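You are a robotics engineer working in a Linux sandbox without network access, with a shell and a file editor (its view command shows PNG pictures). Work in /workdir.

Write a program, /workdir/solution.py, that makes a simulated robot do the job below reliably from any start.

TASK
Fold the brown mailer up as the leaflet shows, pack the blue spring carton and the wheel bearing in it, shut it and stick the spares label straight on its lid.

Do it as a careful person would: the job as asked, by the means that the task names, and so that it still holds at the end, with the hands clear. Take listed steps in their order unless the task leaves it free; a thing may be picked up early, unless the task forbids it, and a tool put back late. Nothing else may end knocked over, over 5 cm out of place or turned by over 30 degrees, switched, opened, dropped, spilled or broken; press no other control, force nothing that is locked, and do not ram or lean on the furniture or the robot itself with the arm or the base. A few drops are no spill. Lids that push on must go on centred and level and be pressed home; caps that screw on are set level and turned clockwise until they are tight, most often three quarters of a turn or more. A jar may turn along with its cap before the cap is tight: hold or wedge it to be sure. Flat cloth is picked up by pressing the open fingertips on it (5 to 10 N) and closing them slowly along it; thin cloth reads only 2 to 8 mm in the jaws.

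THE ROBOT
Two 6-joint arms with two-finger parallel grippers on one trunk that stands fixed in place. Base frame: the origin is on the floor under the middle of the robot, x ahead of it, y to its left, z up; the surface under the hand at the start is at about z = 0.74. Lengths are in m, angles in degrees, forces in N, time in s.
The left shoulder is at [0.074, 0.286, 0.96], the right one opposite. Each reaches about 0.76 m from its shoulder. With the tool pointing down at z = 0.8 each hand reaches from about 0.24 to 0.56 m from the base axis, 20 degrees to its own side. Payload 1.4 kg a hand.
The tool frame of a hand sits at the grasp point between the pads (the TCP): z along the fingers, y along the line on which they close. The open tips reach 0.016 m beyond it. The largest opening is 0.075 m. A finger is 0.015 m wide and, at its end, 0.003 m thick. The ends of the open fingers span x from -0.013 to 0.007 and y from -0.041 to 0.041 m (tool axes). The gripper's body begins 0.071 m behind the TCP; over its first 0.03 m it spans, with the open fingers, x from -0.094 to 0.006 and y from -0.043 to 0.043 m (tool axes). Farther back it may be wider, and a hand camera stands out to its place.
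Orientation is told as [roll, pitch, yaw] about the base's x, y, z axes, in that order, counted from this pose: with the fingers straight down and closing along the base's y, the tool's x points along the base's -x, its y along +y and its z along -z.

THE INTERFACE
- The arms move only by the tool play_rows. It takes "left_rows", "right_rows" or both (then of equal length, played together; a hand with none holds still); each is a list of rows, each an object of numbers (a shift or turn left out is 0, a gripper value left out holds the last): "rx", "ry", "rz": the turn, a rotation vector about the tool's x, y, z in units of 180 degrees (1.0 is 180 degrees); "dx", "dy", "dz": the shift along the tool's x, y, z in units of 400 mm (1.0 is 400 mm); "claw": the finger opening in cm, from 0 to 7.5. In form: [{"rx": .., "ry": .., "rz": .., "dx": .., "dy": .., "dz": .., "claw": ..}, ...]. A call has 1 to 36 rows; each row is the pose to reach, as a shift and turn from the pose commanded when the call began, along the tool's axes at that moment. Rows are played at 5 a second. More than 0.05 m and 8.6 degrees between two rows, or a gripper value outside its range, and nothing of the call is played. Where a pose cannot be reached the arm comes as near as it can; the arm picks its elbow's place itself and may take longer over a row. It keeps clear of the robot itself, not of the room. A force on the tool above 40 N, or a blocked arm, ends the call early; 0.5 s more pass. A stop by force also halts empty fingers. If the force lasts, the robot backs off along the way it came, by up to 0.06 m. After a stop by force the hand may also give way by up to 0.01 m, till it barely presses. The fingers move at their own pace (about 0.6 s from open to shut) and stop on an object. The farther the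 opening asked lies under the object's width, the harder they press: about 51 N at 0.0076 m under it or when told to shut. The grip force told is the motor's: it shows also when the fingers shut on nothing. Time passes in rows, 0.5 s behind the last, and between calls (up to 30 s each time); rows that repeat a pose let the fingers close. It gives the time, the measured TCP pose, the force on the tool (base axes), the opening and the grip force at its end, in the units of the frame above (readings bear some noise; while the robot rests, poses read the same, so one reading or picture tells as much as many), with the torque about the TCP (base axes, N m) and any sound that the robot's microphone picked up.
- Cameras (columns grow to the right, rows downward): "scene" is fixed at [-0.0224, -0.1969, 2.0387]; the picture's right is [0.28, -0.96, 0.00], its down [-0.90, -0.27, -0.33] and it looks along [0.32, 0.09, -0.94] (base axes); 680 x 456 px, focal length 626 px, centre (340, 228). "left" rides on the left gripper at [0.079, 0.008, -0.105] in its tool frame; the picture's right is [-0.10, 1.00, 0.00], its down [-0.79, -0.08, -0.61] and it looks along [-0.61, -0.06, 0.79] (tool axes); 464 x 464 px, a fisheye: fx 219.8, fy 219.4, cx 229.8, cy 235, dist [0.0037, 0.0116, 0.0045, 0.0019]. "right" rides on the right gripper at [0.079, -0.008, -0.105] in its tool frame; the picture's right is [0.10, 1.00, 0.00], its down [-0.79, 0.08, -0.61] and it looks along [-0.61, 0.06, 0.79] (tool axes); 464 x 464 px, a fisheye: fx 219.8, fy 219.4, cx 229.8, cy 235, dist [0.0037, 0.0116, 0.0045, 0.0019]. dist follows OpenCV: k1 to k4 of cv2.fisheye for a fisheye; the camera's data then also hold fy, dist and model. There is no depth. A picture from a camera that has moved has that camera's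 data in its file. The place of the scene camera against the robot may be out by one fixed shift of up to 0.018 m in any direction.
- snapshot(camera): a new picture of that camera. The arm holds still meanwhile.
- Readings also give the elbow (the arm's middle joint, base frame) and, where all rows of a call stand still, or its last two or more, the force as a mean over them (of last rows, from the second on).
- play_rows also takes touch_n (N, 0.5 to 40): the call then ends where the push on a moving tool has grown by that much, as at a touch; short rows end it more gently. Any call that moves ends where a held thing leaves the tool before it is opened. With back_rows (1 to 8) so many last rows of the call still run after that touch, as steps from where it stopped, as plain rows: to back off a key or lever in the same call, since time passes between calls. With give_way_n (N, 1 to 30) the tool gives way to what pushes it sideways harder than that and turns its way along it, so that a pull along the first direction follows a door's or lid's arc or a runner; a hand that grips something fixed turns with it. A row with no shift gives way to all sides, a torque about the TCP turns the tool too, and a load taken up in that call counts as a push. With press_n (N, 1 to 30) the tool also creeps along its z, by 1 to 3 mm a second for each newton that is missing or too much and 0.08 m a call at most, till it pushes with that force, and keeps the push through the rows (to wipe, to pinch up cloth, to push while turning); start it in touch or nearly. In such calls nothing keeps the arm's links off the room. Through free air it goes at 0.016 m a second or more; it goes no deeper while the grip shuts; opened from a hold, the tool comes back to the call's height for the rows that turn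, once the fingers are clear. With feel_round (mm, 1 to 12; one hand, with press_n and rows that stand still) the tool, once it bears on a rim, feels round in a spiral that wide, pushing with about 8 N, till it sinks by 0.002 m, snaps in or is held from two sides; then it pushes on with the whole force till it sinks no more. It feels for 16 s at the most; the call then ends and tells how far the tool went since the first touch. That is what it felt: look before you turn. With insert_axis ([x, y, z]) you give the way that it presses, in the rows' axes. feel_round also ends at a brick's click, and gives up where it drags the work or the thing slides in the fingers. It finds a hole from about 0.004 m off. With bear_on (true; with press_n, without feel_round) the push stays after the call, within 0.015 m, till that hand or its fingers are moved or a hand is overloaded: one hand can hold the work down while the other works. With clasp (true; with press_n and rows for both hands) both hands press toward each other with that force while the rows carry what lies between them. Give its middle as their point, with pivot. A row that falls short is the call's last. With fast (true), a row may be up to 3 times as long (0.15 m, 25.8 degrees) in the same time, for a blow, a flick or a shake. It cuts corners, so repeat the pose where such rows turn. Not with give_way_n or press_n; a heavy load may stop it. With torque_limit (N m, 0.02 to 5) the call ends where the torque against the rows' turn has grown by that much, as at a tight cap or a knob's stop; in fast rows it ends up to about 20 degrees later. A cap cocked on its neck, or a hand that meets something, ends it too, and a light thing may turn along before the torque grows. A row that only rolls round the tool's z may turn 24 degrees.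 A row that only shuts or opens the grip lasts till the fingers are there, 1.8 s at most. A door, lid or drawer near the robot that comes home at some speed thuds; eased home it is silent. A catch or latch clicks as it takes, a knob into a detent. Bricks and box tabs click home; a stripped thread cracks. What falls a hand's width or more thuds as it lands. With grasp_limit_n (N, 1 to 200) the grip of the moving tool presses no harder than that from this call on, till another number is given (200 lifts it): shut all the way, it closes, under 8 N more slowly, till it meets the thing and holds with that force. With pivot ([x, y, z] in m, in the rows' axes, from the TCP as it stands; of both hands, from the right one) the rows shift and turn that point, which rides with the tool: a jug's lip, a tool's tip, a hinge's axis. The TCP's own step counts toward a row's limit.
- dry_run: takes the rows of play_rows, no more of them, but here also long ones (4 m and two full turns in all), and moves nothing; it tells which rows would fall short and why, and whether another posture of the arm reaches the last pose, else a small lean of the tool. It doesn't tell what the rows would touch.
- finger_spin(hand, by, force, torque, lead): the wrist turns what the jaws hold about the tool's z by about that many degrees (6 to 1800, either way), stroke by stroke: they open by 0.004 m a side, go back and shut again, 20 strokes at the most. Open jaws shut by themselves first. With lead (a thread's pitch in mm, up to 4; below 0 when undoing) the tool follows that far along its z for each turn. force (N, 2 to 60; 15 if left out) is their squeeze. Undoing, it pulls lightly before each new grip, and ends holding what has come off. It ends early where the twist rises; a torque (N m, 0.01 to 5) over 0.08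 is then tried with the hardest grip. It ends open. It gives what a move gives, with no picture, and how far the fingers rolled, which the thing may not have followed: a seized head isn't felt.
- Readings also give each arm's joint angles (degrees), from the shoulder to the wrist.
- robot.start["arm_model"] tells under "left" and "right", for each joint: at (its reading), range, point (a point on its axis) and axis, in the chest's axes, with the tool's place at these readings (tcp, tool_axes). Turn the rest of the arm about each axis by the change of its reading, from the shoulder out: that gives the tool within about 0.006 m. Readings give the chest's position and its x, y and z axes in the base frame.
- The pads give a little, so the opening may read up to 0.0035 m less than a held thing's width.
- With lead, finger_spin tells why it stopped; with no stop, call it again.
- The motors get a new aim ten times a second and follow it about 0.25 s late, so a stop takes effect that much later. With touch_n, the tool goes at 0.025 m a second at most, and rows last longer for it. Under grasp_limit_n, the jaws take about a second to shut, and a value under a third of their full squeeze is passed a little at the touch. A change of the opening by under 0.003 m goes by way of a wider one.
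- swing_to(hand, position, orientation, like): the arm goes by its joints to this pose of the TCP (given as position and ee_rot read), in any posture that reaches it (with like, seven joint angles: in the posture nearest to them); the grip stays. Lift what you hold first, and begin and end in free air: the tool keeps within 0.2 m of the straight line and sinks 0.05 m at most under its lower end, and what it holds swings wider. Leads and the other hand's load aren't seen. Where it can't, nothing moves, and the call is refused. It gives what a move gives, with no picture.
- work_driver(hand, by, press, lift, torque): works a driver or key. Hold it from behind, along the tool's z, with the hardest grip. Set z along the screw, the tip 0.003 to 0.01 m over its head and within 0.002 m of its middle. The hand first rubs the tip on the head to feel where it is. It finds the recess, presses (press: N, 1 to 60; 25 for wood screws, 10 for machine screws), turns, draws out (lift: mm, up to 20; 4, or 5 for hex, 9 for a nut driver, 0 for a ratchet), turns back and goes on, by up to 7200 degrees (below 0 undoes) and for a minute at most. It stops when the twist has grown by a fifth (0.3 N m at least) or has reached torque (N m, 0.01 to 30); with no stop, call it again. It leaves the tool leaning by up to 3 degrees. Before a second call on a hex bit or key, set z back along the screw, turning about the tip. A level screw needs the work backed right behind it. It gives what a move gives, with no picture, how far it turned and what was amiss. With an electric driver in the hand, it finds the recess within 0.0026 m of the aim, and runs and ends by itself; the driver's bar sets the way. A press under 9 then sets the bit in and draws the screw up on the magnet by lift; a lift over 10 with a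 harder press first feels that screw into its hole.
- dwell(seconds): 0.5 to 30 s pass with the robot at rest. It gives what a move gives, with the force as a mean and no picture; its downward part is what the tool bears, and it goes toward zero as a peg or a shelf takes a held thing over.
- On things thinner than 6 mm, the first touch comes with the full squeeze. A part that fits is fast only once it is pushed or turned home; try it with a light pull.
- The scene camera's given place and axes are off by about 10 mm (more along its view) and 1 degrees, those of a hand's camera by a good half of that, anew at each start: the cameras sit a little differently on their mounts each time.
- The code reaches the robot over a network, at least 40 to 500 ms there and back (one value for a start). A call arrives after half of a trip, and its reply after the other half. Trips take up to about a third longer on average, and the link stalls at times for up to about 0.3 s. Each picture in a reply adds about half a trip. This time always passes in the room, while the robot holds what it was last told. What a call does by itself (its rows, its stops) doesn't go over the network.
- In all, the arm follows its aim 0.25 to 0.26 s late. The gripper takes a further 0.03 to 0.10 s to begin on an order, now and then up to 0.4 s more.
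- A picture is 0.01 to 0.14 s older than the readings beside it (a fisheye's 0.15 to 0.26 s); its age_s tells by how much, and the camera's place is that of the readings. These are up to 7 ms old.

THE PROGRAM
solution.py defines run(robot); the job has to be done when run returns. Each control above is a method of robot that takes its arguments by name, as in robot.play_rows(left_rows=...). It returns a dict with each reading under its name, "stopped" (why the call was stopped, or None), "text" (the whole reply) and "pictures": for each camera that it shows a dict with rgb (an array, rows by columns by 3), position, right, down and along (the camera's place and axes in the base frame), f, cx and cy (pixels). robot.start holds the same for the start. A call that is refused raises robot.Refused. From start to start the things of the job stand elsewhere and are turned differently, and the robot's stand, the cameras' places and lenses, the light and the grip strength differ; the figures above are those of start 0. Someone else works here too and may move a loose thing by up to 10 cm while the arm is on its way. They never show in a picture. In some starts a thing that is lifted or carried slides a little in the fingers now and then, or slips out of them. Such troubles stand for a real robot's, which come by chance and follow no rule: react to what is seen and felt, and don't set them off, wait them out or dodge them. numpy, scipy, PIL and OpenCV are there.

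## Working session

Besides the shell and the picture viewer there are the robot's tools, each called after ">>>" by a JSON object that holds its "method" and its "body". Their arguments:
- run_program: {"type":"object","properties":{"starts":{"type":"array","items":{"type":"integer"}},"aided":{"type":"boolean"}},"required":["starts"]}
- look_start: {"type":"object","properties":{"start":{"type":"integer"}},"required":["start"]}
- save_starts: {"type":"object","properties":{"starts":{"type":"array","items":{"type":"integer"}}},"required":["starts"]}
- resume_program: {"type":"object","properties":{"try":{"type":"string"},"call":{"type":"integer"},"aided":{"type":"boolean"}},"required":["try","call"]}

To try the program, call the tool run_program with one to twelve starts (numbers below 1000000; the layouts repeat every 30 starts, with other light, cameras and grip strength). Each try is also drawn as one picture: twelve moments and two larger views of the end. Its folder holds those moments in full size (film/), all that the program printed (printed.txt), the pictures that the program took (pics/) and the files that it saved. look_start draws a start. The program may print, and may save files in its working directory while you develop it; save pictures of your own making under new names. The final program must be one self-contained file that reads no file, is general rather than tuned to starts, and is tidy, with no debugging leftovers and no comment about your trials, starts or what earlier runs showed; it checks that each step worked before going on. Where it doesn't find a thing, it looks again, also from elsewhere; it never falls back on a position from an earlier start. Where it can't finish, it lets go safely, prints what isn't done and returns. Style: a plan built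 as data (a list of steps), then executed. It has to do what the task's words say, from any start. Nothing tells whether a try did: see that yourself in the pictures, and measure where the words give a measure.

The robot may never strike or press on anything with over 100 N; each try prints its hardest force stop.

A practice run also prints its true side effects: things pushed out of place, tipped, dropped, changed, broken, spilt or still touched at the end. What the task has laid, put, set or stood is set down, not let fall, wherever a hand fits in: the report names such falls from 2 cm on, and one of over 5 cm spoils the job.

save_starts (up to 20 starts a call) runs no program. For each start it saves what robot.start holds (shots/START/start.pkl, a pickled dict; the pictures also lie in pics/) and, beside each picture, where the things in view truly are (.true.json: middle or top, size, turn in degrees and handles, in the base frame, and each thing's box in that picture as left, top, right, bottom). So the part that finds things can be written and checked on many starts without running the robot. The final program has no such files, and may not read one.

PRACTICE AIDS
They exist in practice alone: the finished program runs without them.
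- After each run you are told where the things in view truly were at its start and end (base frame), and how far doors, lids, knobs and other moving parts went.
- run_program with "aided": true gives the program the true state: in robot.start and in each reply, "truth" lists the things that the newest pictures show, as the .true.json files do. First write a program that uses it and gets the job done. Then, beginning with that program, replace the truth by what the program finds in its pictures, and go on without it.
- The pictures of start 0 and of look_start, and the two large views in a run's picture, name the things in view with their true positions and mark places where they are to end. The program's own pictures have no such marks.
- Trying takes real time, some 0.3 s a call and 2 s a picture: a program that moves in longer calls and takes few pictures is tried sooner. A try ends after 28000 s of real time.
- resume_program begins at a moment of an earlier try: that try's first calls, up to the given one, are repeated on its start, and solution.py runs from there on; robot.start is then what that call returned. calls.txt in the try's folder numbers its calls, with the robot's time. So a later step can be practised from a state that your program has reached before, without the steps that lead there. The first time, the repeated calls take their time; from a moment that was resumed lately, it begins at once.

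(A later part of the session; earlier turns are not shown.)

```bash
cd /workdir && cat src/close.py
```

```text
# ---------------------------------------------- packing, shutting and labelling

PACKING_PLACES = [(x, y, yaw) for y in (0.03, 0.01, 0.055) for x in (0.425, 0.41, 0.44) for yaw in (-87, -83, -91)]
SHUTTING, PROPPING = Stance("right", "back wall", -1, -38, 0), Stance("left", "back wall", -1, 39, -10)
WING_BEND = 168.0
DABS = ((-8, 24), (0, 2), (0, -17), (0, -36), (-20, -36), (20, -36), (20, 36), (-20, 36))
DAB_YAWS = {"left": (-20, -45, 10), "right": (195, 220, 165)}
SHUT = {"back wall": 90, "lid": 90, "tuck flap": 88, "left lid wing": 90, "right lid wing": 90}

LabelWay = namedtuple("LabelWay", "stance take lay yaw")


def lid_hold(side, lag):
    """The tuck flap taken from one side, which leaves the other side's wing free."""
    return Stance(side, "tuck flap", SIGN[side], 56, 52, lag)


def packed_pose(box, name, yaw, across):
    """Where an item lies in the mailer, when the hand that has it in this grip points toward the lid."""
    return box @ frame(turn(UP, 90 - yaw), (across, 0.005, CARD + ITEMS[name][2] / 2))


class Job(Tray):
    """Filling the mailer, shutting it and sticking the label on."""

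    def closing_margin(self, box, least):
        """The room for all that follows the side walls, with the mailer at this place."""
        def wing(side):
            stance = lid_hold(other(side), 33 if side == "left" else settled(FLAP_BEND))
            spots = [holding(box, stance, 6), handle(box, stance, back=55, claw=56)]
            spots = spots + self.flap_path(box, stance)[-1:] if side == "left" else assuming(spots, {"left lid wing": UPRIGHT})
            return self.worst(least, lambda: self.margin(stance.side, spots, None, least), lambda: self.wing_way(box, side, stance, least)[1])

        wings = {f"{side} lid wing": UPRIGHT for side in SIDES}
        shutting = assuming([straddling(box, SHUTTING, *state) for state in ((86, 2, 52, 56, 100, 18), (89, 30, 74, 56, 100), (90, 50, 107))]
                            + [on_lid(box, SHUTTING, 90, 90, 60, 0, 7)], wings)
        propping = assuming([backing(box, PROPPING, 22, 45), backing(box, PROPPING, 14, 0, 8)], shutting[1].folds)
        packing = [Spot(packed_pose(box, name, 0, PACKED[name]) @ grip_on(name, 0, PACK_PITCH), claw=0.047, box=box) for name in ITEMS]
        return self.worst(least, lambda: self.fits([box]), lambda: (self.on_table(box[:3, 3]) - 0.06, "table's edge"),
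                          lambda: min(self.reach("left", spot)[0] for spot in packing),
                          lambda: self.margin("right", [holding(box, HOLDS["left"], 6), *shutting], None, least),
                          lambda: self.margin("left", propping, self.balls_at("right", shutting[1]), least),
                          lambda: wing("left"), lambda: wing("right"), lambda: self.label_way(box, least)[1])

    def present_for_packing(self):
        with self.without(*ITEMS):
            goal = need(self.choose([placed(*p) for p in PACKING_PLACES], self.closing_margin, 0.008, -0.005),
                        "there is no room to shut the mailer")
        self.hold(HOLDS["left"])
        self.shift_box(goal)
        self.let_go()
        self.park("right")
        self.places["packing"] = goal

    def is_packed(self, name):
        """Whether an item lies on the mailer's floor, clear of where the wings and the tuck flap go."""
        outline = carry(inverse(self.world.box()) @ self.things[name].pose, LOOKS[name].parts[0][0])
        return (np.abs(outline[:, :2] - (0, 0.004)) < (0.075, 0.054)).all()

    def pack(self, name):
        def goal(height=0.0):
            return raised(packed_pose(self.world.box(), name, grip[0], across), height)

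        def clearance(across):
            middle = packed_pose(box, name, 0, across)[None, :3, 3]
            return min([0.036] + [self.things[item].distance(middle)[0] for item in inside])

        box, inside = self.world.box(), [item for item in ITEMS if item != name and self.is_packed(item)]
        across = max((PACKED[name], -PACKED[name], 0.04, -0.04), key=clearance)
        with self.without(*inside):
            grip = self.grip_for(name, (PACK_PITCH,), lambda yaw: [packed_pose(box, name, yaw, across)])
        if grip is None:
            self.move_aside(name)
            return
        outside = (np.abs(carry(inverse(box), self.things[name].pose[:3, 3])[:2]) > (0.09, 0.056)).any()
        self.park("right")
        self.take(name, grip_on(name, *grip))
        if outside:
            self.bring(frame(None, box[:3, :3] @ (-0.16 - across, -0.035, 0)) @ goal(CARRY_HEIGHT))
            self.move("left", [self.shifted("left", 74 - CARRY_HEIGHT), Spot(frame(None, -0.04 * box[:3, 1]) @ goal(74) @ self.load.grip)], rest=2)
            self.check_load()
            self.look("left")
            self.move("left", [Spot(goal(70) @ self.load.grip)], 0.015, rest=0)
        self.set_down(goal())
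        self.move("left", [self.shifted("left", 25), Spot(frame(None, -0.04 * box[:3, 1]) @ goal(85) @ grip_on(name, *grip))], 0.015)
        self.things[name] = Block(name, goal())
        if not self.see(name, self.look("left")):
            self.search(name)

    def inspect_contents(self):
        """See from above that both items lie in the mailer; from then on they go with it."""
        self.park("left")
        shot = self.look("scene")
        for name in ITEMS:
            self.see(name, shot)
            if not self.is_packed(name):
                raise Fail(f"the {name} isn't in the mailer")
        self.finished.update(ITEMS)
        self.things = {name: thing for name, thing in self.things.items() if name not in ITEMS}

    def wing_way(self, box, side, stance, least=-1.0):
        def judge(stick, least):
            return self.margin(side, self.sweep_path(box, f"{side} lid wing", stick, WING_BEND), mate, least)

        mate = self.balls_at(stance.side, holding(box, stance))
        return self.choose(STICKS["lid wing"], judge, 0.017, least), self.chosen

    def fold_wing(self, side):
        self.hold(lid_hold(other(side), self.world.fold("tuck flap")))
        self.sweep(side, f"{side} lid wing", self.wing_way(self.world.box(), side, self.holder)[0], WING_BEND, 2.4, 3)

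    def flap_path(self, box, stance):
        return [handle(box, stance, UPRIGHT, (0, -6), lag, np.interp(lag, (40, FLAP_BEND), (0, -14))) for lag in steps(stance.lag, FLAP_BEND, 8)]

    def bend_flap(self):
        """Bend the tuck flap over, so that it stays about half way."""
        self.hold(lid_hold("right", self.world.fold("tuck flap")))
        self.park("left")
        self.move("right", self.flap_path(self.held_box, self.holder), 0.015, rest=4)
        self.check_hold()
        self.holder = self.holder._replace(lag=settled(FLAP_BEND))
        self.move("right", [handle(self.held_box, self.holder, UPRIGHT, (0, -6), lid=8)], 0.015)
        self.let_go()
        self.inspect("right", "tuck flap")

    def lid_state(self):
        return [self.world.fold(name) for name in ("back wall", "lid", "tuck flap")]

    def guide(self, lead, *states):
        """Take the lid and its tuck flap through these states with the right hand, and see where they have got to."""
        lead = self.trace("right", [straddling(self.world.box(), SHUTTING, *state) for state in states], lead)
        for name, angle, spread in zip(("back wall", "lid", "tuck flap"), states[-1], (2, 4, 7)):
            self.world.put_fold(name, angle, spread)
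        self.world.loosen_box(0.005, 1.5)
        self.look("right", touching=True)
        return lead

    def shut(self):
        """Lower the lid with one fingertip on it and one on its tuck flap, curling the flap in behind the front wall."""
        if self.holder:
            self.let_go()
        self.park("left")
        self.find_mailer()
        self.arrive("right", lambda: straddling(self.world.box(), SHUTTING, *self.lid_state(), 56, 100, 18))
        wall, lid, flap = self.lid_state()
        lead = self.guide(np.zeros(3), (wall, lid, flap, 56, 100, 3),
                          *((89, max(angle, lid), flap + more, 56, 100) for angle, more in ((8, 12), (16, 18), (30, 22))))
        self.prop_back()
        lead = self.guide(lead, (90, 40, 76, 56, 100))
        lead = self.guide(lead, (90, 44, 80), (90, 46, 94))
        for flap in (107, 109, 112, 115):
            lead = self.guide(lead, (90, 48, flap), (90, 50, flap))
            if self.stands("tuck flap", 104):
                self.guide(lead, (90, 58, flap), (90, 66, flap - 1), (90, 71, flap - 3))
                self.press_lid()
                return
        raise Fail("the tuck flap doesn't curl in")

    def prop_back(self):
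        """Stand the left hand behind the mailer, so that it can't slide away."""
        self.arrive("left", lambda: backing(self.world.box(), PROPPING, 22, 45))
        box = self.world.box()
        self.move("left", [backing(box, PROPPING, 12, 14)], 0.012, rest=0)
        lead = self.trace("left", [backing(box, PROPPING, 0, 11)] * 3)
        self.trace("left", [backing(box, PROPPING, 0, 0, 8)], lead * (0.5, 0.5, 0))

    def press_lid(self):
        box = self.world.box()
        self.move("right", [on_lid(box, SHUTTING, 72, 100, TUCK_GAP, 0, 2), on_lid(box, SHUTTING, 73, 90, 60, 0, 2)], 0.006, 3, 2)
        self.move("right", [on_lid(box, SHUTTING, a, 90, 60, 0, 3) for a in (80, 86, 90)], 0.006, 3, 2)
        self.move("right", [on_lid(box, SHUTTING, 90, 90, 60, 0, 7)], 0.006, 3, 2)
        self.move("right", [on_lid(box, SHUTTING, 90, 90, 60), on_lid(box, SHUTTING, 90, 95, 60, 75)], 0.012, rest=2)
        self.move("left", [backing(box, PROPPING), backing(box, PROPPING, 12, 12), backing(box, PROPPING, 22, 70)], 0.015)
        self.expect({"back wall": 90, "lid": 90, "tuck flap": 88}, 3)
        self.world.loosen_box(0.005, 1.5)
        self.inspect("right", "lid")
        for side in SIDES:
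            self.park(side)
        self.inspect("scene", "lid")

    def label_way(self, box, least=0.002):
        """How one hand can both take the label and lay it on the mailer, and how the other one dabs it."""
        def on_box(spots):
            for spot in spots:
                spot.box = box
            return assuming(spots, SHUT)

        @cache
        def taking(stance, lean):
            return (1.0, "") if self.label else self.margin(stance.side, Tab(self.things["feeder"].pose, stance).taking(lean), None, least)

        @cache
        def laying(stance, lean):
            return self.margin(stance.side, on_box(Tab(goal, stance).laying(lean)), None, least)

        def judge(way, least):
            side = way.stance.side
            dabs = on_box([dabbing(goal, way.yaw, *DABS[0], height, 5 * (height == 0)) for height in (0, 25)])
            lying = on_box(Tab(goal, way.stance).laying(way.lay))[2:]
            return self.worst(least, lambda: taking(way.stance, way.take), lambda: laying(way.stance, way.lay),
                              lambda: self.margin(other(side), dabs, self.balls_at(side, lying[0]), least),
                              lambda: self.margin(side, lying[1:], self.balls_at(other(side), dabs[0]), least))

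        goal = box @ frame(None, LABEL_PLACE)
        stances = [self.label] if self.label else self.stances("label", (0, 15, -15, 30, -30, 45, -45, 60, -60), sides=SIDES[::-1])
        ways = [LabelWay(stance, *leans, yaw) for leans in ((54, 52), (46, 52), (46, 44), (36, 52), (36, 44), (28, 52), (36, 36))
                for stance in stances for yaw in DAB_YAWS[other(stance.side)]]
        return self.choose(ways, judge, 0.008, least), self.chosen

    def label_goal(self):
        return self.world.box() @ frame(None, LABEL_PLACE)

    def has_label(self):
        return self.label is not None or "label" in self.finished

    def take_label(self):
        """Pinch the label's free end and pull it off the feeder."""
        def spots():
            return Tab(self.things["feeder"].pose, way.stance).taking(way.take)

        way = need(self.label_way(self.world.box(), -0.004)[0], "no hand can carry the label to the lid")
        side = way.stance.side
        self.park(other(side))
        self.arrive(side, lambda: spots()[0], "feeder")
        self.trace(side, spots()[2:3], self.trace(side, spots()[:2]))
        self.move(side, spots()[3:4], rest=5, grasp_limit_n=200)
        self.move(side, spots()[4:], 0.008)
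        self.label = way.stance
        self.go(side, Tab(self.label_goal(), way.stance).laying(way.lay)[0])
        shot = self.look("scene")
        if sample(shot.evidence("dark"), shot.project(carry(self.things["feeder"].pose, disc(0.02, 0)))[None]).mean() < -0.4:
            self.label = None

    def dab(self, side, yaw, place, stay=False):
        """Press the shut fingers on a point of the lid, given from the middle of the label's place."""
        def spot(height, press=0.0):
            return dabbing(self.label_goal(), yaw, *place, height, press)

        if apart(self.tool(side), spot(0).pose)[0] > 0.1:
            self.arrive(side, lambda: spot(35))
        self.move(side, [spot(14)], 0.012, rest=0)
        self.move(side, [spot(0), spot(0, 5)], 0.005, rest=2)
        if not stay:
            self.move(side, [spot(0), spot(14)], 0.012, rest=0)

    def lay_label(self):
        """Lay the label on the lid and pin it with the other hand; while it lies askew, peel it off and lay it anew."""
        def spots():
            return Tab(self.label_goal() @ correction, way.stance).laying(way.lay)

        way, correction = need(self.label_way(self.world.box(), -0.01)[0], "no hand can lay the label on the lid"), frame()
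        side, mate = way.stance.side, other(way.stance.side)
        for attempt in range(3):
            self.arrive(side, lambda: spots()[0])
            way_down = spots()
            self.trace(side, way_down[2:3], self.trace(side, way_down[1:2] * 3))
            found = locate(self.look("scene"), LOOKS["label's far half"], self.label_goal(), 0.025)
            if attempt == 2 or found.agreement < 0.7 or self.is_straight(found.pose):
                break
            correction = inverse(found.pose) @ self.label_goal() @ correction
            self.dab(mate, way.yaw, (SIGN[mate] * 45, 24), stay=True)
            self.move(side, way_down[1::-1], 0.006)
            self.move(mate, [self.shifted(mate, 30)], 0.012)
            self.park(mate)
            self.world.loosen_box(0.003, 1.5)
        self.dab(mate, way.yaw, DABS[0], stay=True)
        self.insist(side, way_down[3:4], rest=4)
        self.label = None
        self.finished.add("label")
        self.insist(side, way_down[4:], 0.006, rest=0)
        self.move(mate, [self.shifted(mate, 20)], 0.012, rest=0)
        self.park(side)
        self.world.loosen_box(0.003, 1.5)

    def is_straight(self, label):
        off = inverse(self.label_goal()) @ label
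        return np.less(np.abs((*off[:2, 3], heading(off))), (0.011, 0.007, 4.5)).all()

    def press_label(self):
        """Dab the whole label down, from its middle outward."""
        def judge(way, least):
            return self.margin(way[0], [dabbing(self.label_goal(), way[1], *place, 0, 5) for place in DABS], None, least)

        self.look("scene")
        sides = sorted(SIDES, key=lambda side: apart(self.tool(side), self.label_goal())[0])
        side, yaw = self.choose([(side, yaw) for side in sides for yaw in DAB_YAWS[side]], judge, 0.012, -1)
        self.park(other(side))
        for place in DABS[1:]:
            self.dab(side, yaw, place)
        self.move(side, [self.shifted(side, 30)])
        self.park(side)
        self.finished.add("pressing")

    def inspect_label(self):
        found = locate(self.look("scene"), LOOKS["label"], self.label_goal(), 0.03)
        if found.agreement > 0.7 and self.is_straight(found.pose):
            self.finished.add("inspection")
```

```bash
cd /workdir && cat src/moves.py
```

```text
# ------------------------------------------------------------- working the card

SURPRISE = 45.0


class Fail(Exception):
    """A step can't be done."""


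def need(thing, trouble):
    if thing is None:
        raise Fail(trouble)
    return thing


class Hands(Rig):
    """The moves that the steps of the job are made of."""

    def choose(self, options, judge, enough=0.025, least=0.002):
        """The first option with room enough, else the one with the most; None if none has any."""
        best, most = None, (least, "none")
        for option in options:
            room = judge(option, most[0])
            if room[0] > most[0]:
                best, most = option, room
            if room[0] >= enough:
                break
        self.chosen = most
        return best

    @staticmethod
    def worst(least, *tests):
        """The least room of several tests, taken in turn till one falls below least."""
        out = (1.0, "")
        for test in tests:
            out = min(out, test())
            if out[0] < least:
                break
        return out

    @contextmanager
    def without(self, *names):
        """Leave these things out of account for a while."""
        things = self.things
        self.things = {name: thing for name, thing in things.items() if name not in names}
        try:
            yield
        finally:
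            self.things = things

    def balls_at(self, side, spot, gap=0.003):
        return self.balls(side, self.world.readings_for(side, spot.pose), spot.claw or gap, self.command(side, spot))

    def fits(self, boxes, folds=None):
        """The least distance of the mailer, at these places, from the other things."""
        rims = np.vstack([BLANK.rim(self.world.supposing(box, folds or {}))[::2] for box in boxes])
        return min([(trunk_distance(rims).min(), "trunk")] + [(b.distance(rims).min(), b.name) for b in self.things.values()])

    def on_table(self, points):
        """How far points lie inside the table's near and left edges."""
        return ((points - self.things["wall"].pose[:3, 3])[..., :2] * (1, -1)).min(-1)

    def pick_up_way(self, box, name, sides, enough=0.025, least=0.002):
        """The stance in which a hand can pick up a flat flap, if there is one."""
        def judge(stance, least):
            spots = Site(box, stance).pick_up_path()
            tip = Site(box, stance).spot(LENGTH[name] + 6, 0).pose[:3, 3]
            return min(self.margin(stance.side, spots, None, least), (2 * self.on_table(tip), "table's edge"))

        alongs = (35, -35, 60, -60) if name == "front wall" else (0,)
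        return self.choose(self.stances(name, (-15, -25, -5), alongs, sides), judge, enough, least)

    def site(self, stance):
        return Site(self.world.box(), stance)

    def stances(self, name, pitches, alongs=(0,), sides=SIDES):
        return [Stance(s, name, f, p, a) for p, a, s, f in product(pitches, alongs, sides, (1, -1))]

    def look(self, camera, touching=False):
        """Take a picture and fit the mailer and the arm to it; unless a hand is on it, the mailer may be far from where it was."""
        shot = self.shoot(camera)
        self.fit(shot, touching)
        return shot

    def fit(self, shot, touching=False):
        world = self.world
        fit = follow_edges(world, shot)
        if fit.share < 0.8 or fit.surprise > SURPRISE:
            fits = [fit, follow_edges(world.loosened(0.002, 1, 5), shot)]
            if not (touching or self.holder):
                x = world.moved(locate(shot, mailer_looks(world), world.box(), 0.13, 40, 2).pose)
                fits += [follow_edges(w, shot, x, 10) for w in (world, world.loosened(0.05, 15, 2))]
            fit = max(fits, key=lambda f: (f.count > 25) * f.share - f.surprise / SURPRISE / 10)
        shot.fit, shot.found = fit, fit.count > 25 and fit.share > 0.68
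        if shot.found:
            world.absorb(fit.x, fit.cov)
            shot.pose = world.camera(shot)
        return shot.found

    def inspect(self, camera, *names):
        """Look at the mailer, and take these panels to stand at other angles where that suits the picture clearly better."""
        shot = self.look(camera)

        def gain(shape):
            change = (silhouette(shot, self.world.supposing(None, shape)) - outline) * shot.card
            return change.sum() - 0.5 * np.abs(change).sum()

        for name in names:
            outline = silhouette(shot, self.world.panels())
            best = max((s for s in shapes(name) if any(abs(s[n] - self.world.fold(n)) > 10 for n in s)), key=gain)
            if gain(best) > (25 if camera == "scene" else 150):
                self.expect(best, 8)
                self.fit(shot)
        return shot

    def expect(self, folds, spread):
        for name, angle in folds.items():
            self.world.put_fold(name, angle, spread)

    def go(self, side, spot, rest=2):
        """Travel to a spot; a hand that doesn't get away is first drawn back, then lifted."""
        for up, back in ((0, 0), (10, 40), (60, 0)):
            if up:
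                self.move(side, [self.shifted(side, up, back)], 0.02)
            if self.travel(side, spot, rest):
                return
        raise Fail(f"the {side} hand can't get to its place")

    def arrive(self, side, place, thing=None):
        """Go to a spot that is given against the mailer or another thing, and see from there that it hasn't moved."""
        spot = place()
        self.go(side, spot)
        if thing is None:
            self.find_mailer(side)
        elif not self.see(thing, self.look(side)):
            raise Fail(f"the {thing} isn't where it was")
        if np.greater(apart(place().pose, spot.pose), (0.028, 15)).any() or apart(self.tool(side), spot.pose)[0] > 0.045:
            raise Fail(f"the {thing or 'mailer'} has moved")

    def park(self, side):
        if apart(self.tool(side), parking(side))[0] > 0.05:
            self.go(side, Spot(parking(side)), 0)

    def shifted(self, side, up=0.0, back=0.0, claw=None):
        """The hand's present pose, raised and drawn back along its fingers (mm)."""
        tool = self.tool(side)
        return Spot(frame(None, (up * UP - back * tool[:3, 2]) / 1000) @ tool, claw=None if claw is None else claw / 1000)

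    def insist(self, side, spots, *args, **options):
        """A move through which the card may spring from between the fingers, which stops a call."""
        for spot in spots:
            self.move(side, [spot], *args, **options) or self.move(side, [spot], *args, **options)

    def holds_card(self, side):
        return 0.001 < self.gap(side) < 0.005

    def holds_wall(self, side):
        return 0.005 < self.gap(side) < 0.012

    def prise(self, stance, first, last):
        """Pinch a flat flap's edge against a finger pressed on its crease, and tilt it up a little; tells whether the edge was caught."""
        side, caught = stance.side, False
        self.arrive(side, lambda: self.site(stance).prising(14, first, 74, claw=74))
        site = self.site(stance)
        if self.move(side, [site.prising(0, first, 74), site.prising(0, first, 74, 21)], 0.006, 2.5):
            self.move(side, [site.prising(0, first, 70, 21, 0)], rest=4, grasp_limit_n=16)
            for angle in (8, last):
                if self.gap(side) > 0.04 and self.squeeze(side) > 3:
                    caught = angle == last
                    self.move(side, [site.prising(0, angle, self.gap(side) * 1000, 22.5 - 0.19 * angle)], 0.012, 5, 0)
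        self.move(side, [self.shifted(side, 3, 0, 74), self.shifted(side, 3, 12), self.shifted(side, 10, 30)], 0.015, 4)
        self.world.loosen_box(0.004, 1.5)
        self.expect({stance.name: max(5.0 * caught, self.world.fold(stance.name))}, 4)
        return caught

    def scoop(self, stance):
        """Slide the lower finger under a prised flap's edge, shut, and turn the flap up."""
        side = stance.side
        self.arrive(side, lambda: self.site(stance).scooping(-14, 14))
        self.move(side, [self.site(stance).scooping(-8, 4.5)], 0.004, 2.5)
        self.look(side)
        site, radius = self.site(stance), LENGTH[stance.name] - 11
        self.move(side, [site.scooping(8, 4, 1), site.scooping(14, 4.5, 1)], 0.004, 2.5)
        self.move(side, [site.spot(radius * 0.83, radius * 0.6, SCOOP_LEAN, claw=0)], rest=4, grasp_limit_n=200)
        if self.holds_card(side):
            self.move(side, [site.on(a, radius, 4) for a in steps(LOWEST, 72, 10)], 0.015)
            self.expect({stance.name: 30}, 8)
        self.move(side, [site.on(42, radius, 1), site.on(42, radius, claw=36), site.on(42, 75)], 0.015)
        self.world.loosen_box(0.008, 2.5)

    def grasp(self, stance):
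        """Take a raised flap deep between the fingers."""
        side = stance.side
        self.arrive(side, lambda: self.site(stance).on(max(LOWEST, self.world.fold(stance.name)), 74, claw=SCOOP_GAP, folds={}))
        site, angle = self.site(stance), max(LOWEST, self.world.fold(stance.name))
        self.move(side, [site.on(angle, 70, folds={}), site.on(angle, folds={})], 0.012)
        self.move(side, [site.on(angle, claw=0)], rest=4, grasp_limit_n=200)
        if not self.holds_card(side):
            raise Fail(f"the {side} hand missed the {stance.name}")
        self.holder, self.held_box = stance, site.box
        return site, angle

    def bend(self, site, first, last, press=4.0):
        return self.move(site.stance.side, [site.on(a, press=press) for a in steps(first, last, 10)], 0.015, rest=2)

    def release(self, site, angle):
        self.move(site.stance.side, [site.on(angle, DEEP + 2, claw=36), site.on(angle, 76)], 0.012)
        self.holder = None

    def handle_now(self, stance, lowest, back=0.0, claw=None):
        """The spot that takes the tuck flap where it stands on the lid, the fingers being turned up at least so far."""
        wall, lid, flap = map(self.world.fold, ("back wall", "lid", "tuck flap"))
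        return handle(self.world.box(), stance, wall, lag=max(flap, lowest - wall - lid), lid=lid, back=back, claw=claw, flap=flap)

    def seize(self, stance, lowest):
        """Take the tuck flap on the lifted lid."""
        side = stance.side
        self.arrive(side, lambda: self.handle_now(stance, lowest, 55, 50))
        self.move(side, [self.handle_now(stance, lowest, 45), self.handle_now(stance, lowest)], 0.012)
        self.move(side, [self.handle_now(stance, lowest, claw=0)], rest=4, grasp_limit_n=200)
        if not self.holds_card(side):
            raise Fail(f"the {side} hand missed the tuck flap")
        self.holder, self.held_box = stance, self.world.box()

    def take_handle(self, stance):
        """Take the tuck flap and hold the back wall upright by it."""
        self.seize(stance, 105)
        first = self.handle_now(stance, 105)
        first.force = -5 * UP
        self.move(stance.side, [first], rest=1)
        self.world.loosen_box(0.006, 1.5)

    def take_wall(self, stance):
        """Take the mailer by a finished side wall."""
        side = stance.side
        self.arrive(side, lambda: astride(self.world.box(), stance, 58, claw=40))
        box = self.world.box()
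        self.move(side, [astride(box, stance, 50), astride(box, stance)], 0.012)
        self.move(side, [astride(box, stance, claw=0)], rest=7, grasp_limit_n=20)
        if not self.holds_wall(side):
            raise Fail(f"the {side} hand missed the side wall")
        self.holder, self.held_box = stance, box
        self.world.loosen_box(0.002, 1)

    def hold(self, stance):
        """See to it that the mailer is held down by this hand and panel."""
        if self.holder and self.holder[:2] != stance[:2]:
            self.let_go()
        if not self.holder:
            self.park(other(stance.side))
            {"tuck flap": self.take_handle, "front wall": self.grasp}.get(stance.name, self.take_wall)(stance)
            self.steady()

    def steady(self):
        """Press the held mailer down, see where it has come to lie, and bring its wall upright there."""
        self.hold_down()
        self.look("scene")
        slid = carry(inverse(self.held_box), self.world.box()[:3, 3])[1]
        if abs(slid) > 0.002 and self.holder.name == "tuck flap":
            self.held_box = self.held_box @ frame(None, (0, slid, 0))
            self.hold_down()

    def hold_down(self, press=6.0, wall=UPRIGHT):
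        self.move(self.holder.side, [holding(self.held_box, self.holder, press, wall)], 0.012, 5, 2)
        if self.holder.name == "tuck flap":
            self.expect({"back wall": wall - 3, "lid": 3, "tuck flap": self.holder.lag}, 3)
        if press:
            self.check_hold()

    def check_hold(self):
        if self.gap(self.holder.side) < 0.001:
            raise Fail("the mailer has slipped from the fingers")

    def let_go(self):
        side, stance = self.holder.side, self.holder
        self.hold_down(0)
        if stance.name == "front wall":
            self.release(Site(self.held_box, stance), UPRIGHT)
        elif stance.name != "tuck flap":
            self.move(side, [astride(self.held_box, stance, 2, claw=36), astride(self.held_box, stance, 58)], 0.012)
        else:
            self.move(side, [handle(self.held_box, stance, claw=56, back=3), handle(self.held_box, stance, back=55)], 0.012)
            self.expect({"back wall": 84, "lid": 2}, 4)
            self.expect({"tuck flap": stance.lag - 7}, 8)
            self.world.loosen_box(0.006, 2)
        self.holder = None
        self.world.loosen_box(0.002, 1)

    def back_off(self, side):
        """Open a hand that holds the mailer, draw it out of whatever it is in, and park it."""
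        if apart(self.tool(side), parking(side))[0] > 0.05:
            if self.gap(side) > 0.001 and self.squeeze(side) > 2:
                self.insist(side, [self.shifted(side), self.shifted(side, claw=min(self.gap(side) * 1000 + 25, 74))], 0.012, rest=3)
            self.insist(side, [self.shifted(side, 8, 45)], 0.015, grasp_limit_n=200)
            self.park(side)

    def shift_box(self, goal):
        """The holding hand slides the mailer to another place."""
        motion = goal @ inverse(self.world.box())
        if np.greater(apart(goal, self.world.box()), (0.008, 3)).any():
            start, self.held_box = self.held_box, motion @ self.held_box
            way = [raised(blend(start, self.held_box, s), 2) for s in np.linspace(0, 1, 5)]
            self.move(self.holder.side, [holding(b, self.holder) for b in way + [self.held_box]], 0.015, 5)
            self.world.put_box(*goal[:2, 3], heading(goal), 0.007, 3)
            self.steady()

    def sweep_path(self, box, name, stick, last, folds=None):
        return [sweeping(self.world, box, name, stick, a, 26 * (a == 0), folds=folds) for a in steps(0, last, 42)]

    def sweep(self, side, name, stick, last, push, nudges=0):
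        """Push an ear or a wing round with the shut fingers, far enough for it to stay square."""
        def spot(angle, off=0.0, force=0.0):
            return sweeping(self.world, self.world.box(), name, stick, angle, off, force)

        self.arrive(side, lambda: spot(self.world.fold(name), 26))
        first = self.world.fold(name)
        self.move(side, [spot(first, 16), spot(first, 2)], 0.012)
        self.move(side, [spot(a, 0, push) for a in steps(first, 120, 12)], 0.012, 5, 0)
        self.move(side, [spot(a, 0, push) for a in steps(120, last, 12)[1:]], 0.012, 5, 0 if nudges else 12)
        self.trace(side, [spot(last, 0, push)] * nudges)
        self.move(side, [spot(a) for a in steps(last, 80, 14)] + [spot(80, 8)], 0.02, rest=0)
        self.move(side, [self.shifted(side, 30, 25)], 0.02)
        self.expect({name: settled(last)}, 5)
        self.world.loosen_box(0.003, 1.5)
        self.inspect(side, name)
```

```bash
cd /workdir && cat src/job.py
```

```text
# ----------------------------------------------------------- folding the tray

SIDE_PLACES = {"right": [(x, y, yaw) for y in (0.16, 0.18, 0.13, 0.2) for x in (0.42, 0.4, 0.44) for yaw in (-90, -84, -97)],
               "left": [(x, y, yaw) for y in (0.04, 0.07, 0.01, 0.1) for x in (0.42, 0.44, 0.4) for yaw in (-88, -82, -95)]}
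HOLDS = {"right": Stance("left", "tuck flap", -1, 30, 35, 45), "left": Stance("right", "right outer wall", -1, -38, -20)}
FRONT_HOLDS = [Stance("left", "front wall", -1, pitch, along) for along in (-55, -35) for pitch in (-35, -25, -45)]
PRISING_TILTS = (-4.3, -5.8, -3.0, -7.0)
TILT_SPINS = (0, 14, 26)
BACK_WAYS = [(Stance("left", "tuck flap", 1, pitch, along), slant) for along in (-30, -15, 0) for pitch in (-38, -33)
             for slant in ((0, -32, 40), (10, -36, 40))]
TILT, HAND_OVER, WALL_BEND, EAR_BEND = 48.0, 95.0, 148.0, 167.0


def arc_lag(wall):
    return float(np.interp(wall, (0, 40, HAND_OVER, WALL_BEND), (LOWEST, 20, 4, 0)))


class Tray(Opening):
    """Standing the four walls up and locking them."""

    def stands(self, name, least):
        return self.world.fold(name) >= least

    def pick_up(self, name, *sides):
        """Raise a flat flap far enough for the fingers to take it."""
        stance = need(self.pick_up_way(self.world.box(), name, sides), f"no hand can get at the {name}")
        self.park(other(stance.side))
        tilts = cycle(PRISING_TILTS)
        tilt = next(tilts)
        for attempt in range(6):
            if self.stands(name, 7.5):
                self.scoop(stance)
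            elif not self.prise(stance, tilt, min(17 + 2 * attempt, 22)):
                tilt = next(tilts)
            self.inspect(stance.side, name)
            if self.stands(name, RAISED):
                return

    def drag(self):
        """Draw the blank to its station by the tuck flap."""
        stance, path = need(self.drag_way(self.world.box(), self.station), "the tuck flap is out of reach")
        self.park("right")
        site, _ = self.grasp(stance)
        there = Site(self.station, stance)
        self.move("left", [Site(raised(p, 3), stance).on(50) for p in (site.box, *path)] + [there.on(80), there.on(45)], 0.015, 5)
        self.world.put_box(*self.station[:2, 3], heading(self.station), 0.008, 3)
        self.release(there, 45)
        self.expect({stance.name: 38}, 4)
        self.find_mailer("left")

    def front_way(self, box, least=0.002):
        def judge(stance, least):
            return self.margin(stance.side, Site(box, stance).bend_path(LOWEST, WALL_BEND), None, least)

        return self.choose(self.stances("front wall", (-25, -15, -32), (0, 30, -30)), judge, 0.018, least)

    def front_margin(self, box, least):
        """The room for what is left to do on the front wall, with the mailer at this place."""
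        room = (1.0, "")
        if not self.stands("front wall", 82):
            self.front_way(box, least)
            room = self.chosen
        if not self.stands("front wall", RAISED):
            self.pick_up_way(box, "front wall", SIDES, 0.015, least)
            room = min(room, self.chosen)
        return room

    def raise_front(self):
        """Bend the front wall far over and wait, so that it springs back to upright."""
        stance = need(self.front_way(self.world.box()), "no hand can get at the front wall")
        self.park(other(stance.side))
        site, angle = self.grasp(stance)
        self.bend(site, angle, WALL_BEND)
        self.dwell(30)
        self.bend(site, WALL_BEND, UPRIGHT, 1)
        self.release(site, UPRIGHT)
        self.expect({"front wall": UPRIGHT, "left front ear": -8, "right front ear": -8}, 4)
        self.world.loosen_box(0.004, 1.5)
        self.park(stance.side)
        self.inspect("scene", "front wall")

    def back_way(self, box, least=0.002):
        return self.choose(BACK_WAYS, lambda way, least: self.back_margin(box, *way, least), 0.015, least), self.chosen

    def back_margin(self, box, stance, slant, least):
        """The room for swinging the back wall up, with the mailer at this place."""
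        state = {"front wall": UPRIGHT}
        swing = [Site(box, stance).on(LOWEST, 74)] + [handle(box, stance, a, lag=arc_lag(a)) for a in steps(0, WALL_BEND, 37)]
        finger = assuming([floor_finger(box, *slant, 3, 9), floor_finger(box, *slant, 75)],
                          {**state, "back wall": HAND_OVER - 5, "lid": 7, "tuck flap": 5})
        return self.worst(least, lambda: self.margin("left", assuming(swing, state), None, least), lambda: self.margin(
            "right", finger, self.balls_at("left", handle(box, stance, HAND_OVER, lag=arc_lag(HAND_OVER))), least))

    def raise_back(self):
        """Swing the lid over by its tuck flap, while the other hand keeps the floor down at first."""
        def arc(wall, along=0.0, across=0.0):
            cos, sin = cos_sin(wall)
            return handle(self.held_box, stance, wall, (along * cos - across * sin, along * sin + across * cos), arc_lag(wall))

        def finger(height, press=0.0):
            return floor_finger(self.world.box(), *slant, height, press)

        stance, slant = need(self.back_way(self.world.box())[0], "there is no room to raise the back wall")
        self.park("right")
        if self.stands("back wall", 12):
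            self.seize(stance, LOWEST)
        else:
            self.bend(*self.grasp(stance), LOWEST, 1)
        first = max(self.world.fold("back wall"), 0)
        self.go("right", finger(75))
        self.look("right")
        self.move("right", [finger(16)], 0.015)
        self.look("right")
        self.move("right", [finger(3), finger(3, 9)], 0.005, 2.5)
        self.move("left", [arc(a, 1.5, 1.5) for a in steps(first, HAND_OVER - 8, 6)] + [arc(HAND_OVER, -7, 1.8)], 0.015, rest=2)
        self.check_hold()
        self.expect({"back wall": HAND_OVER - 5, "lid": 7, "tuck flap": 5}, 4)
        self.move("right", [finger(3), finger(16), finger(75)], 0.02, rest=0)
        self.park("right")
        self.move("left", [arc(a, np.interp(a, (100, WALL_BEND), (-6, -1.5)), 1.4) for a in steps(HAND_OVER + 4, WALL_BEND, 6)], 0.015)
        self.check_hold()
        self.dwell(30)
        self.leave_back_wall()

    def leave_back_wall(self):
        """Let the back wall come upright, bend the tuck flap to where it is handy, and let go."""
        box, stance = self.held_box, self.holder
        self.move("left", [handle(box, stance, a, (0, -1.5), np.interp(a, (86, WALL_BEND), (20, 0))) for a in steps(WALL_BEND, 86, 6)], 0.02)
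        self.move("left", [handle(box, stance, 86, (0, -7), lag) for lag in (20, 35, 50, 68)], 0.012, rest=4)
        self.move("left", [handle(box, stance, 85, (0, -7), 42), handle(box, stance, 85, lag=42)], 0.015)
        self.move("left", [self.shifted("left", 0, 0, 36), self.shifted("left", 0, 45)], 0.012)
        self.holder = None
        self.expect({"back wall": 81, "lid": 2, "tuck flap": 33, "left back ear": -1, "right back ear": -1}, 5)
        self.world.loosen_box(0.005, 2)
        self.park("left")
        self.inspect("scene", "back wall")

    def side_margin(self, side, box, least):
        """The room for the work on one side, with the mailer at this place."""
        stance, ears = HOLDS[side], {f"{side} front ear": 88, f"{side} back ear": 88}
        state = {"back wall": UPRIGHT, "lid": 0, "tuck flap": 45}
        mate = self.balls_at(stance.side, holding(box, stance))
        return self.worst(
            least, lambda: self.fits([box]), lambda: self.margin(stance.side, [holding(box, stance, 6)], None, least),
            lambda: max(self.tilt_margin(side, box, spin, least) for spin in TILT_SPINS),
            lambda: self.margin(side, self.sweep_path(box, f"{side} back ear", STICKS["back ear"][0], EAR_BEND, state), mate, least),
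            lambda: self.margin(side, self.sweep_path(box, f"{side} front ear", STICKS["front ear"][0], EAR_BEND, state), None, least),
            lambda: self.margin(side, assuming(Roll(box, side).outline(), {**state, **ears}), mate, least))

    def tilt_margin(self, side, box, spin, least):
        box = box @ frame(turn(UP, -SIGN[side] * spin))
        spots = assuming([holding(tipped(box, side, TILT), HOLDS[side])], {f"{side} outer wall": TILT})
        return min(self.fits([box]), self.margin(HOLDS[side].side, spots, None, least))

    def front_hold(self, goal):
        """How the left hand can take the front wall, slide the mailer to the goal and hold it there."""
        def judge(stance, least):
            spots = [Site(box, stance).on(UPRIGHT, 74, claw=SCOOP_GAP), holding(box, stance, 6), holding(blend(box, goal, 0.5), stance)]
            return self.margin("left", spots + [holding(goal, stance, 9)], None, least)

        box = self.world.box()
        return need(self.choose(FRONT_HOLDS, judge, 0.008, -0.004), "the left hand can't get at the front wall")

    def present(self, side):
        """Slide the mailer to where the hands can work on one of its sides."""
        goal = need(self.choose([placed(*p) for p in SIDE_PLACES[side]], lambda box, least: self.side_margin(side, box, least), 0.0105, 0),
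                    f"there is no room to fold the {side} side")
        self.hold(self.front_hold(goal) if side == "right" else HOLDS[side])
        self.shift_box(goal)
        self.places[side] = goal

    def fold_ear(self, side, end):
        if (side, end) == ("right", "front"):
            self.hold(self.front_hold(self.world.box()))
            self.hold_down(9)
        else:
            self.hold(HOLDS[side])
        self.sweep(side, f"{side} {end} ear", STICKS[f"{end} ear"][0], EAR_BEND, 1.4)

    def crease_side(self, side):
        """Tip the mailer over onto a side flap, which then stays raised enough for a finger."""
        self.hold(HOLDS[side])
        self.park(side)
        stance, box = self.holder, self.held_box
        spin = self.choose(TILT_SPINS, lambda spin, least: self.tilt_margin(side, box, spin, least), 0.012, -1)
        turned = box @ frame(turn(UP, -SIGN[side] * spin))
        spots = [holding(box, stance), holding(turned, stance)] + [holding(tipped(turned, side, a), stance) for a in steps(0, TILT, 10)]
        for spot in spots[2:]:
            spot.force = -2.5 * UP
        self.move(stance.side, spots, 0.02, rest=6)
        self.move(stance.side, spots[::-1], 0.02, rest=0)
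        self.expect({f"{side} outer wall": settled(TILT - 5)}, 6)
        self.world.loosen_box(0.005, 2)
        self.steady()

    def roll_side(self, side):
        """Stand a side wall up, roll it over the ears and pinch it till its tabs catch in the floor."""
        self.hold(HOLDS[side])
        self.hold_down(7, 86)
        self.clicks = 0
        curled = self.curl(side) > 45
        roll = self.straddle_side(side) if curled else self.lift_side(side)
        self.insist(side, roll.down(1 if curled else 3), 0.01, 4, rest=1)
        for _ in range(3):
            if self.pinch_side(side, roll):
                break
        self.insist(side, roll.leaving(), 0.015, rest=0, grasp_limit_n=200)
        self.expect(dict(zip(roll.names, (*ROLLED, 90, 90))), 2)
        self.inspect(side, roll.names[0])

    def curl(self, side):
        return self.world.fold(f"{side} wall top") + self.world.fold(f"{side} inner wall")

    def is_rolled(self, side):
        return self.stands(f"{side} outer wall", 80) and self.curl(side) > 160

    def lift_side(self, side):
        """Push a straight side flap upright from below, then bend its upper half over with the upper finger."""
        name = f"{side} outer wall"
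        self.arrive(side, lambda: Roll(self.world.box(), side).under(self.world.fold(name), self.world.fold(name), 152, 0))
        roll, flap = Roll(self.world.box(), side), self.world.fold(name)
        if flap < 10:
            raise Fail(f"the {name} lies too flat")
        low = max(flap - 9, 4)
        self.move(side, [roll.under(low, flap, 142, 0), roll.under(low, flap, 118, 0), roll.under(flap + 10, flap)], 0.012)
        self.move(side, [roll.under(a, flap) for a in steps(flap + 10, 70, 12)], 0.012)
        self.move(side, roll.opening(), 0.012, rest=2)
        self.hold_down(7, 91)
        self.insist(side, roll.over(), 0.01, rest=1)
        return roll

    def straddle_side(self, side):
        """Take a side flap that has sprung open again between the open fingers, and push it upright."""
        name = f"{side} outer wall"
        self.arrive(side, lambda: Roll(self.world.box(), side).behind(self.world.fold(name), 55))
        roll = Roll(self.world.box(), side)
        self.hold_down(7, 91)
        self.insist(side, [roll.behind(a) for a in steps(self.world.fold(name), 80, 12)] + roll.over()[-1:], 0.01, rest=1)
        return roll

    def pinch_side(self, side, roll):
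        """Pinch a rolled wall flat, then ease the grip while pushing it down; tells whether it went flat."""
        rise = np.clip(PINCH_HEIGHT - 1000 * (carry(self.tool(side), (0.004, 0, TIP))[2] - TABLE), -2, 8)
        self.insist(side, roll.shutting(rise)[:-1], 0.01, grasp_limit_n=45)
        self.insist(side, roll.shutting(rise)[-1:], 0.01, rest=9)
        if not self.holds_wall(side):
            return False
        width, slack = 1000 * self.gap(side), 0.35
        for _ in range(7):
            self.insist(side, [roll.seating(rise, width + 4.5)], rest=2, grasp_limit_n=8)
            self.insist(side, [roll.seating(rise, width + slack)], rest=7)
            loose, tight = 1000 * self.gap(side) > width + 1.1, self.squeeze(side) > 14
            if not loose and not tight:
                break
            slack += 0.25 * (tight - loose)
        self.insist(side, [roll.seating(rise - 5, None, 8)], 0.003, rest=3)
        self.insist(side, [roll.seating(rise - 3, 17)], 0.01, rest=4)
        return True

    def latch_side(self, side):
        """Press on top of a rolled wall till both its tabs have clicked home."""
        self.hold(HOLDS[side])
        roll = Roll(self.world.box(), side)
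        if apart(self.tool(side), roll.topping(20).pose)[0] > 0.06:
            self.arrive(side, lambda: Roll(self.world.box(), side).topping(30))
            roll = Roll(self.world.box(), side)
        self.move(side, [roll.topping(20), roll.topping(12)], 0.02, rest=3)
        for press in (7, 10):
            self.move(side, [roll.topping(0), roll.topping(0, press)], 0.005, rest=3)
            if self.clicks >= 2:
                self.finished.add(side)
                break
        self.move(side, [roll.topping(0), roll.topping(30)], 0.015)
        if side not in self.finished:
            raise Fail("no click was heard")
        self.expect(dict(zip(roll.names, (*ROLLED, 90, 90))), 0.3)
        self.world.locked.update(roll.names)
```

```bash
cd /workdir && awk '$1>=440 && $1<=490' runs/052_start2/notes.txt | cut -c1-150
```

```text
440 !! stopped in the held thing left the tool; the commanded pose is now the
440 press_l R[0 -43 114]g60/0F[1 0 1] l=11 tf=62 box 368 40 -91
441 press_l L[8 140 59]g74/0F[0 0 -1]
442 look r 30 0.29 2 LOST [0 0 0] dbox 42 -3 3.0 l+79 tf+26
445 look s 74 0.63 1 LOST dbox 15 21 -8.2
445 ## t966 shut the lid
446 look s 76 0.64 1 LOST dbox 15 21 -8.2
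466 ## t995 Trouble while trying to shut the lid: the mailer isn't to be seen
467 look s 0 0.00 0 LOST dbox -53 -372 -32.7
487 ## t1023 Trouble while trying to shut the lid: the mailer isn't to be seen
488 look s 29 0.24 13 LOST dbox -14 -290 -42.1
```

```bash
cd /workdir && awk '$1>=408 && $1<=441' runs/052_start2/notes.txt | cut -c1-150; echo; awk '$1>=395 && $1<=470' runs/052_start14/notes.txt | cut -c1-150
```

```text
408 let_go L[-51 -3 229]g56/0F[0 1 0]
410 look s 135 0.99 2 dbox -15 -3 -0.2 tf-7
412 look r 66 0.80 6 [2 -2 -1] dbox -14 -1 -0.1 bw-4 l+8 tf-16
413 trace R[1 76 208]g56/0F[-3 7 2]
414 trace R[-2 42 198]g56/0F[-2 4 2] l=7 tf=58
415 trace R[-2 26 188]g56/0F[-2 4 2] l=10 tf=71
416 trace R[-2 0 166]g56/0F[-2 3 2] bw=91 l=14 tf=81
417 look r 38 0.51 5 LOST [0 0 0] dbox -14 -2 0.1 l+16 tf-25
419 look l 38 0.97 2 [-2 1 0] dbox -15 -3 -0.2 bw-4 l+12 tf-25
420 prop_ba L[7 132 22]g74/0F[0 -2 2]
420 TIGHT l 0 lid trace
421 trace L[6 120 12]g74/0F[1 3 -1] fw=87
421 TIGHT l 0 lid trace
422 trace L[6 120 13]g74/0F[-1 -2 0]
422 TIGHT l -0 lid trace
423 trace L[11 119 13]g74/0F[-1 -2 1]
423 TIGHT l -0 back wall trace
424 trace L[6 120 6]g74/0F[-1 0 10]
425 trace R[6 0 135]g56/1F[-1 1 2] tf=53 box 436 38 -86
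426 look r 18 0.25 4 LOST [0 0 0] dbox -9 -2 0.5 l+27 tf+23
427 trace R[4 -4 132]g44/2F[2 -1 2] l=12 tf=47 box 425 36 -86
428 trace R[4 0 121]g45/5F[0 3 5] tf=58
429 look r 8 0.11 6 LOST [0 0 0] dbox 1 -0 1.4 l+34 tf+36
430 trace R[6 8 120]g45/5F[1 -1 6] l=8 tf=64
431 trace R[4 12 119]g45/6F[0 0 7] tf=69
432 look r 6 0.10 5 LOST [0 0 0] dbox -0 -1 1.9 l+43 tf+38
433 trace R[4 10 116]g45/8F[0 1 6] l=13 tf=73 box 428 38 -88
434 trace R[3 9 113]g45/10F[0 0 6] l=18 tf=79
435 trace R[3 5 111]g45/11F[0 0 6] l=23
436 look r 26 0.70 13 [1 16 1] dbox -18 -2 -0.0 l+60 tf+27
437 press_l R[-6 -21 108]g61/5F[1 0 5] l=20 tf=56 box 404 46 -88
438 press_l R[-8 -19 104]g61/7F[3 -1 14] tf=64
439 press_l R[-7 -20 102]g61/8F[2 -2 17] tf=67
440 !! stopped in the held thing left the tool; the commanded pose is now the
440 press_l R[0 -43 114]g60/0F[1 0 1] l=11 tf=62 box 368 40 -91
441 press_l L[8 140 59]g74/0F[0 0 -1]

396 look s 147 0.99 1 dbox -13 9 1.5 tf-4 rlw-7
398 look r 59 0.98 1 [0 1 0] dbox -13 8 1.6 rlw-6
399 trace R[1 75 194]g56/0F[-2 5 1] liw=97
400 trace R[-1 41 193]g56/0F[0 2 1] l=9 tf=60
401 trace R[-1 28 182]g56/0F[-2 3 2] l=13 tf=71
402 trace R[-1 1 160]g56/0F[-1 3 3] bw=91 l=21 tf=79
403 look r 73 0.99 10 [-1 2 1] dbox -14 8 1.6 rlw-6
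405 look l 37 0.95 1 [0 -1 0] dbox -14 8 1.6 rlw-6
406 prop_ba L[8 133 15]g74/0F[0 -2 1]
407 trace L[7 123 11]g74/0F[0 4 0]
407 TIGHT l 1 left outer wall trace
408 trace L[8 122 12]g74/0F[-1 5 -1]
408 TIGHT l -1 left outer wall trace
409 trace L[8 122 12]g74/0F[-1 3 -1]
409 TIGHT l 0 left outer wall trace
410 trace L[7 121 6]g74/0F[-3 -3 11]
411 trace R[1 -14 135]g56/1F[-2 2 3] l=34 tf=86
412 look r 59 0.98 3 [1 -1 0] dbox -12 9 1.6 rlw-6
413 trace R[1 -22 126]g44/1F[1 -4 3] l=40
414 trace R[1 -22 115]g44/1F[0 -2 3] l=47 tf=93
415 look r 60 0.98 1 [-1 -2 0] dbox -10 9 1.7 rlw-6
416 trace R[1 -18 105]g44/2F[0 -6 3] l=49 tf=110
417 trace R[1 -17 101]g44/1F[-2 -1 3] tf=116 liw=99
418 look r 44 0.85 4 [2 -1 -1] dbox -10 11 1.7 tf-9 rlw-6
419 trace R[3 -20 95]g44/1F[-1 -1 2] l=53
420 trace R[2 -24 86]g44/2F[-2 -2 2] l=60
421 trace R[2 -27 82]g44/1F[0 -1 1] l=63
422 look r 31 0.91 3 [-3 1 0] dbox -11 8 1.3 tf-10 rlw-6
423 press_l R[0 -46 85]g61/0F[1 -2 2] l=70 tf=68
424 press_l R[1 -50 68]g60/0F[1 -1 6] l=83 tf=53
425 press_l R[1 -50 66]g60/0F[2 -1 9] tf=45
426 press_l R[2 -56 126]g60/0F[1 0 -1] l=49 tf=54 liw=97
427 press_l L[9 139 63]g74/0F[1 5 -1] liw=99
428 look r 43 0.57 1 LOST [0 0 0] dbox -9 8 1.4 l+41 tf+34 rlw-6
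431 look s 120 0.99 0 dbox -14 9 1.8
431 ## t894 shut the lid
432 look s 118 0.99 0 dbox -14 9 1.7
434 look r 91 0.99 2 [0 0 0] dbox -13 9 1.8 rlw-6
435 trace R[1 -34 130]g57/0F[0 0 1]
436 trace R[3 -34 118]g57/0F[0 -2 0] l=51 tf=64
437 trace R[3 -28 117]g57/0F[2 -4 0] tf=70
438 trace R[3 -23 118]g57/0F[1 -2 0] tf=72
439 look r 91 0.99 3 [0 -6 0] dbox -11 8 1.5 rlw-6
441 look l 42 0.98 2 [2 0 0] dbox -11 9 1.6 rlw-6
442 prop_ba L[13 137 25]g74/0F[1 3 2] liw=97
442 TIGHT l 1 left lid wing trace
443 trace L[9 123 12]g74/0F[0 5 0]
443 TIGHT l 0 left lid wing trace
444 trace L[9 120 12]g74/0F[0 4 0]
444 TIGHT l 1 left lid wing trace
445 trace L[10 119 12]g74/0F[0 4 0]
446 trace L[8 120 5]g74/1F[-1 -2 12]
447 trace R[2 -12 133]g56/0F[1 -3 0] l=48 tf=68 box 436 23 -91
448 look r 71 0.99 6 [-1 0 0] dbox -12 8 1.6 rlw-6
449 trace R[1 -18 124]g44/0F[2 -3 0] l=52
450 trace R[3 -18 112]g44/1F[-1 0 2] l=63
451 look r 69 0.99 32 [0 -3 0] dbox -10 8 1.5 rlw-6
452 trace R[2 -20 109]g45/2F[1 -7 3]
453 trace R[-1 -25 100]g45/2F[-2 0 2] l=69
454 look r 49 0.84 29 [-1 5 0] dbox -16 7 1.3 fw-16 bw-6 l+7 tf+39 rlw-6
455 trace R[-2 -22 93]g45/2F[-2 -2 2] l=75
456 trace R[-2 -26 87]g45/1F[-2 -3 2] l=80 tf=64
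457 trace R[-7 -28 86]g45/1F[-1 -4 3] l=82 tf=58
458 look r 33 0.77 9 [1 -6 0] dbox -10 8 1.1 fw-17 tf+46 rlw-6
459 press_l R[3 -54 79]g60/1F[1 -2 1] l=77 tf=62
460 press_l R[4 -56 67]g60/0F[2 -2 7] l=84 tf=44
461 press_l R[4 -56 66]g60/0F[1 -1 10] tf=40
462 press_l R[2 -57 127]g60/0F[0 1 -1] l=52 tf=54
463 press_l L[10 139 63]g74/0F[1 0 0]
464 look r 41 0.52 5 LOST [0 0 0] dbox -10 8 0.9 fw-17 l+38 tf+34 rlw-6
467 look s 115 0.97 0 dbox -9 9 1.5
467 ## t956 Trouble while trying to shut the lid: it didn't take
468 look s 124 0.98 1 dbox -12 8 1.3
468 see feeder s [0. 3.] 2
468 see leaflet s (0.66 -0.17 17)
468 ## t956 shut the lid
469 look s 119 0.99 0 dbox -13 8 1.3
```

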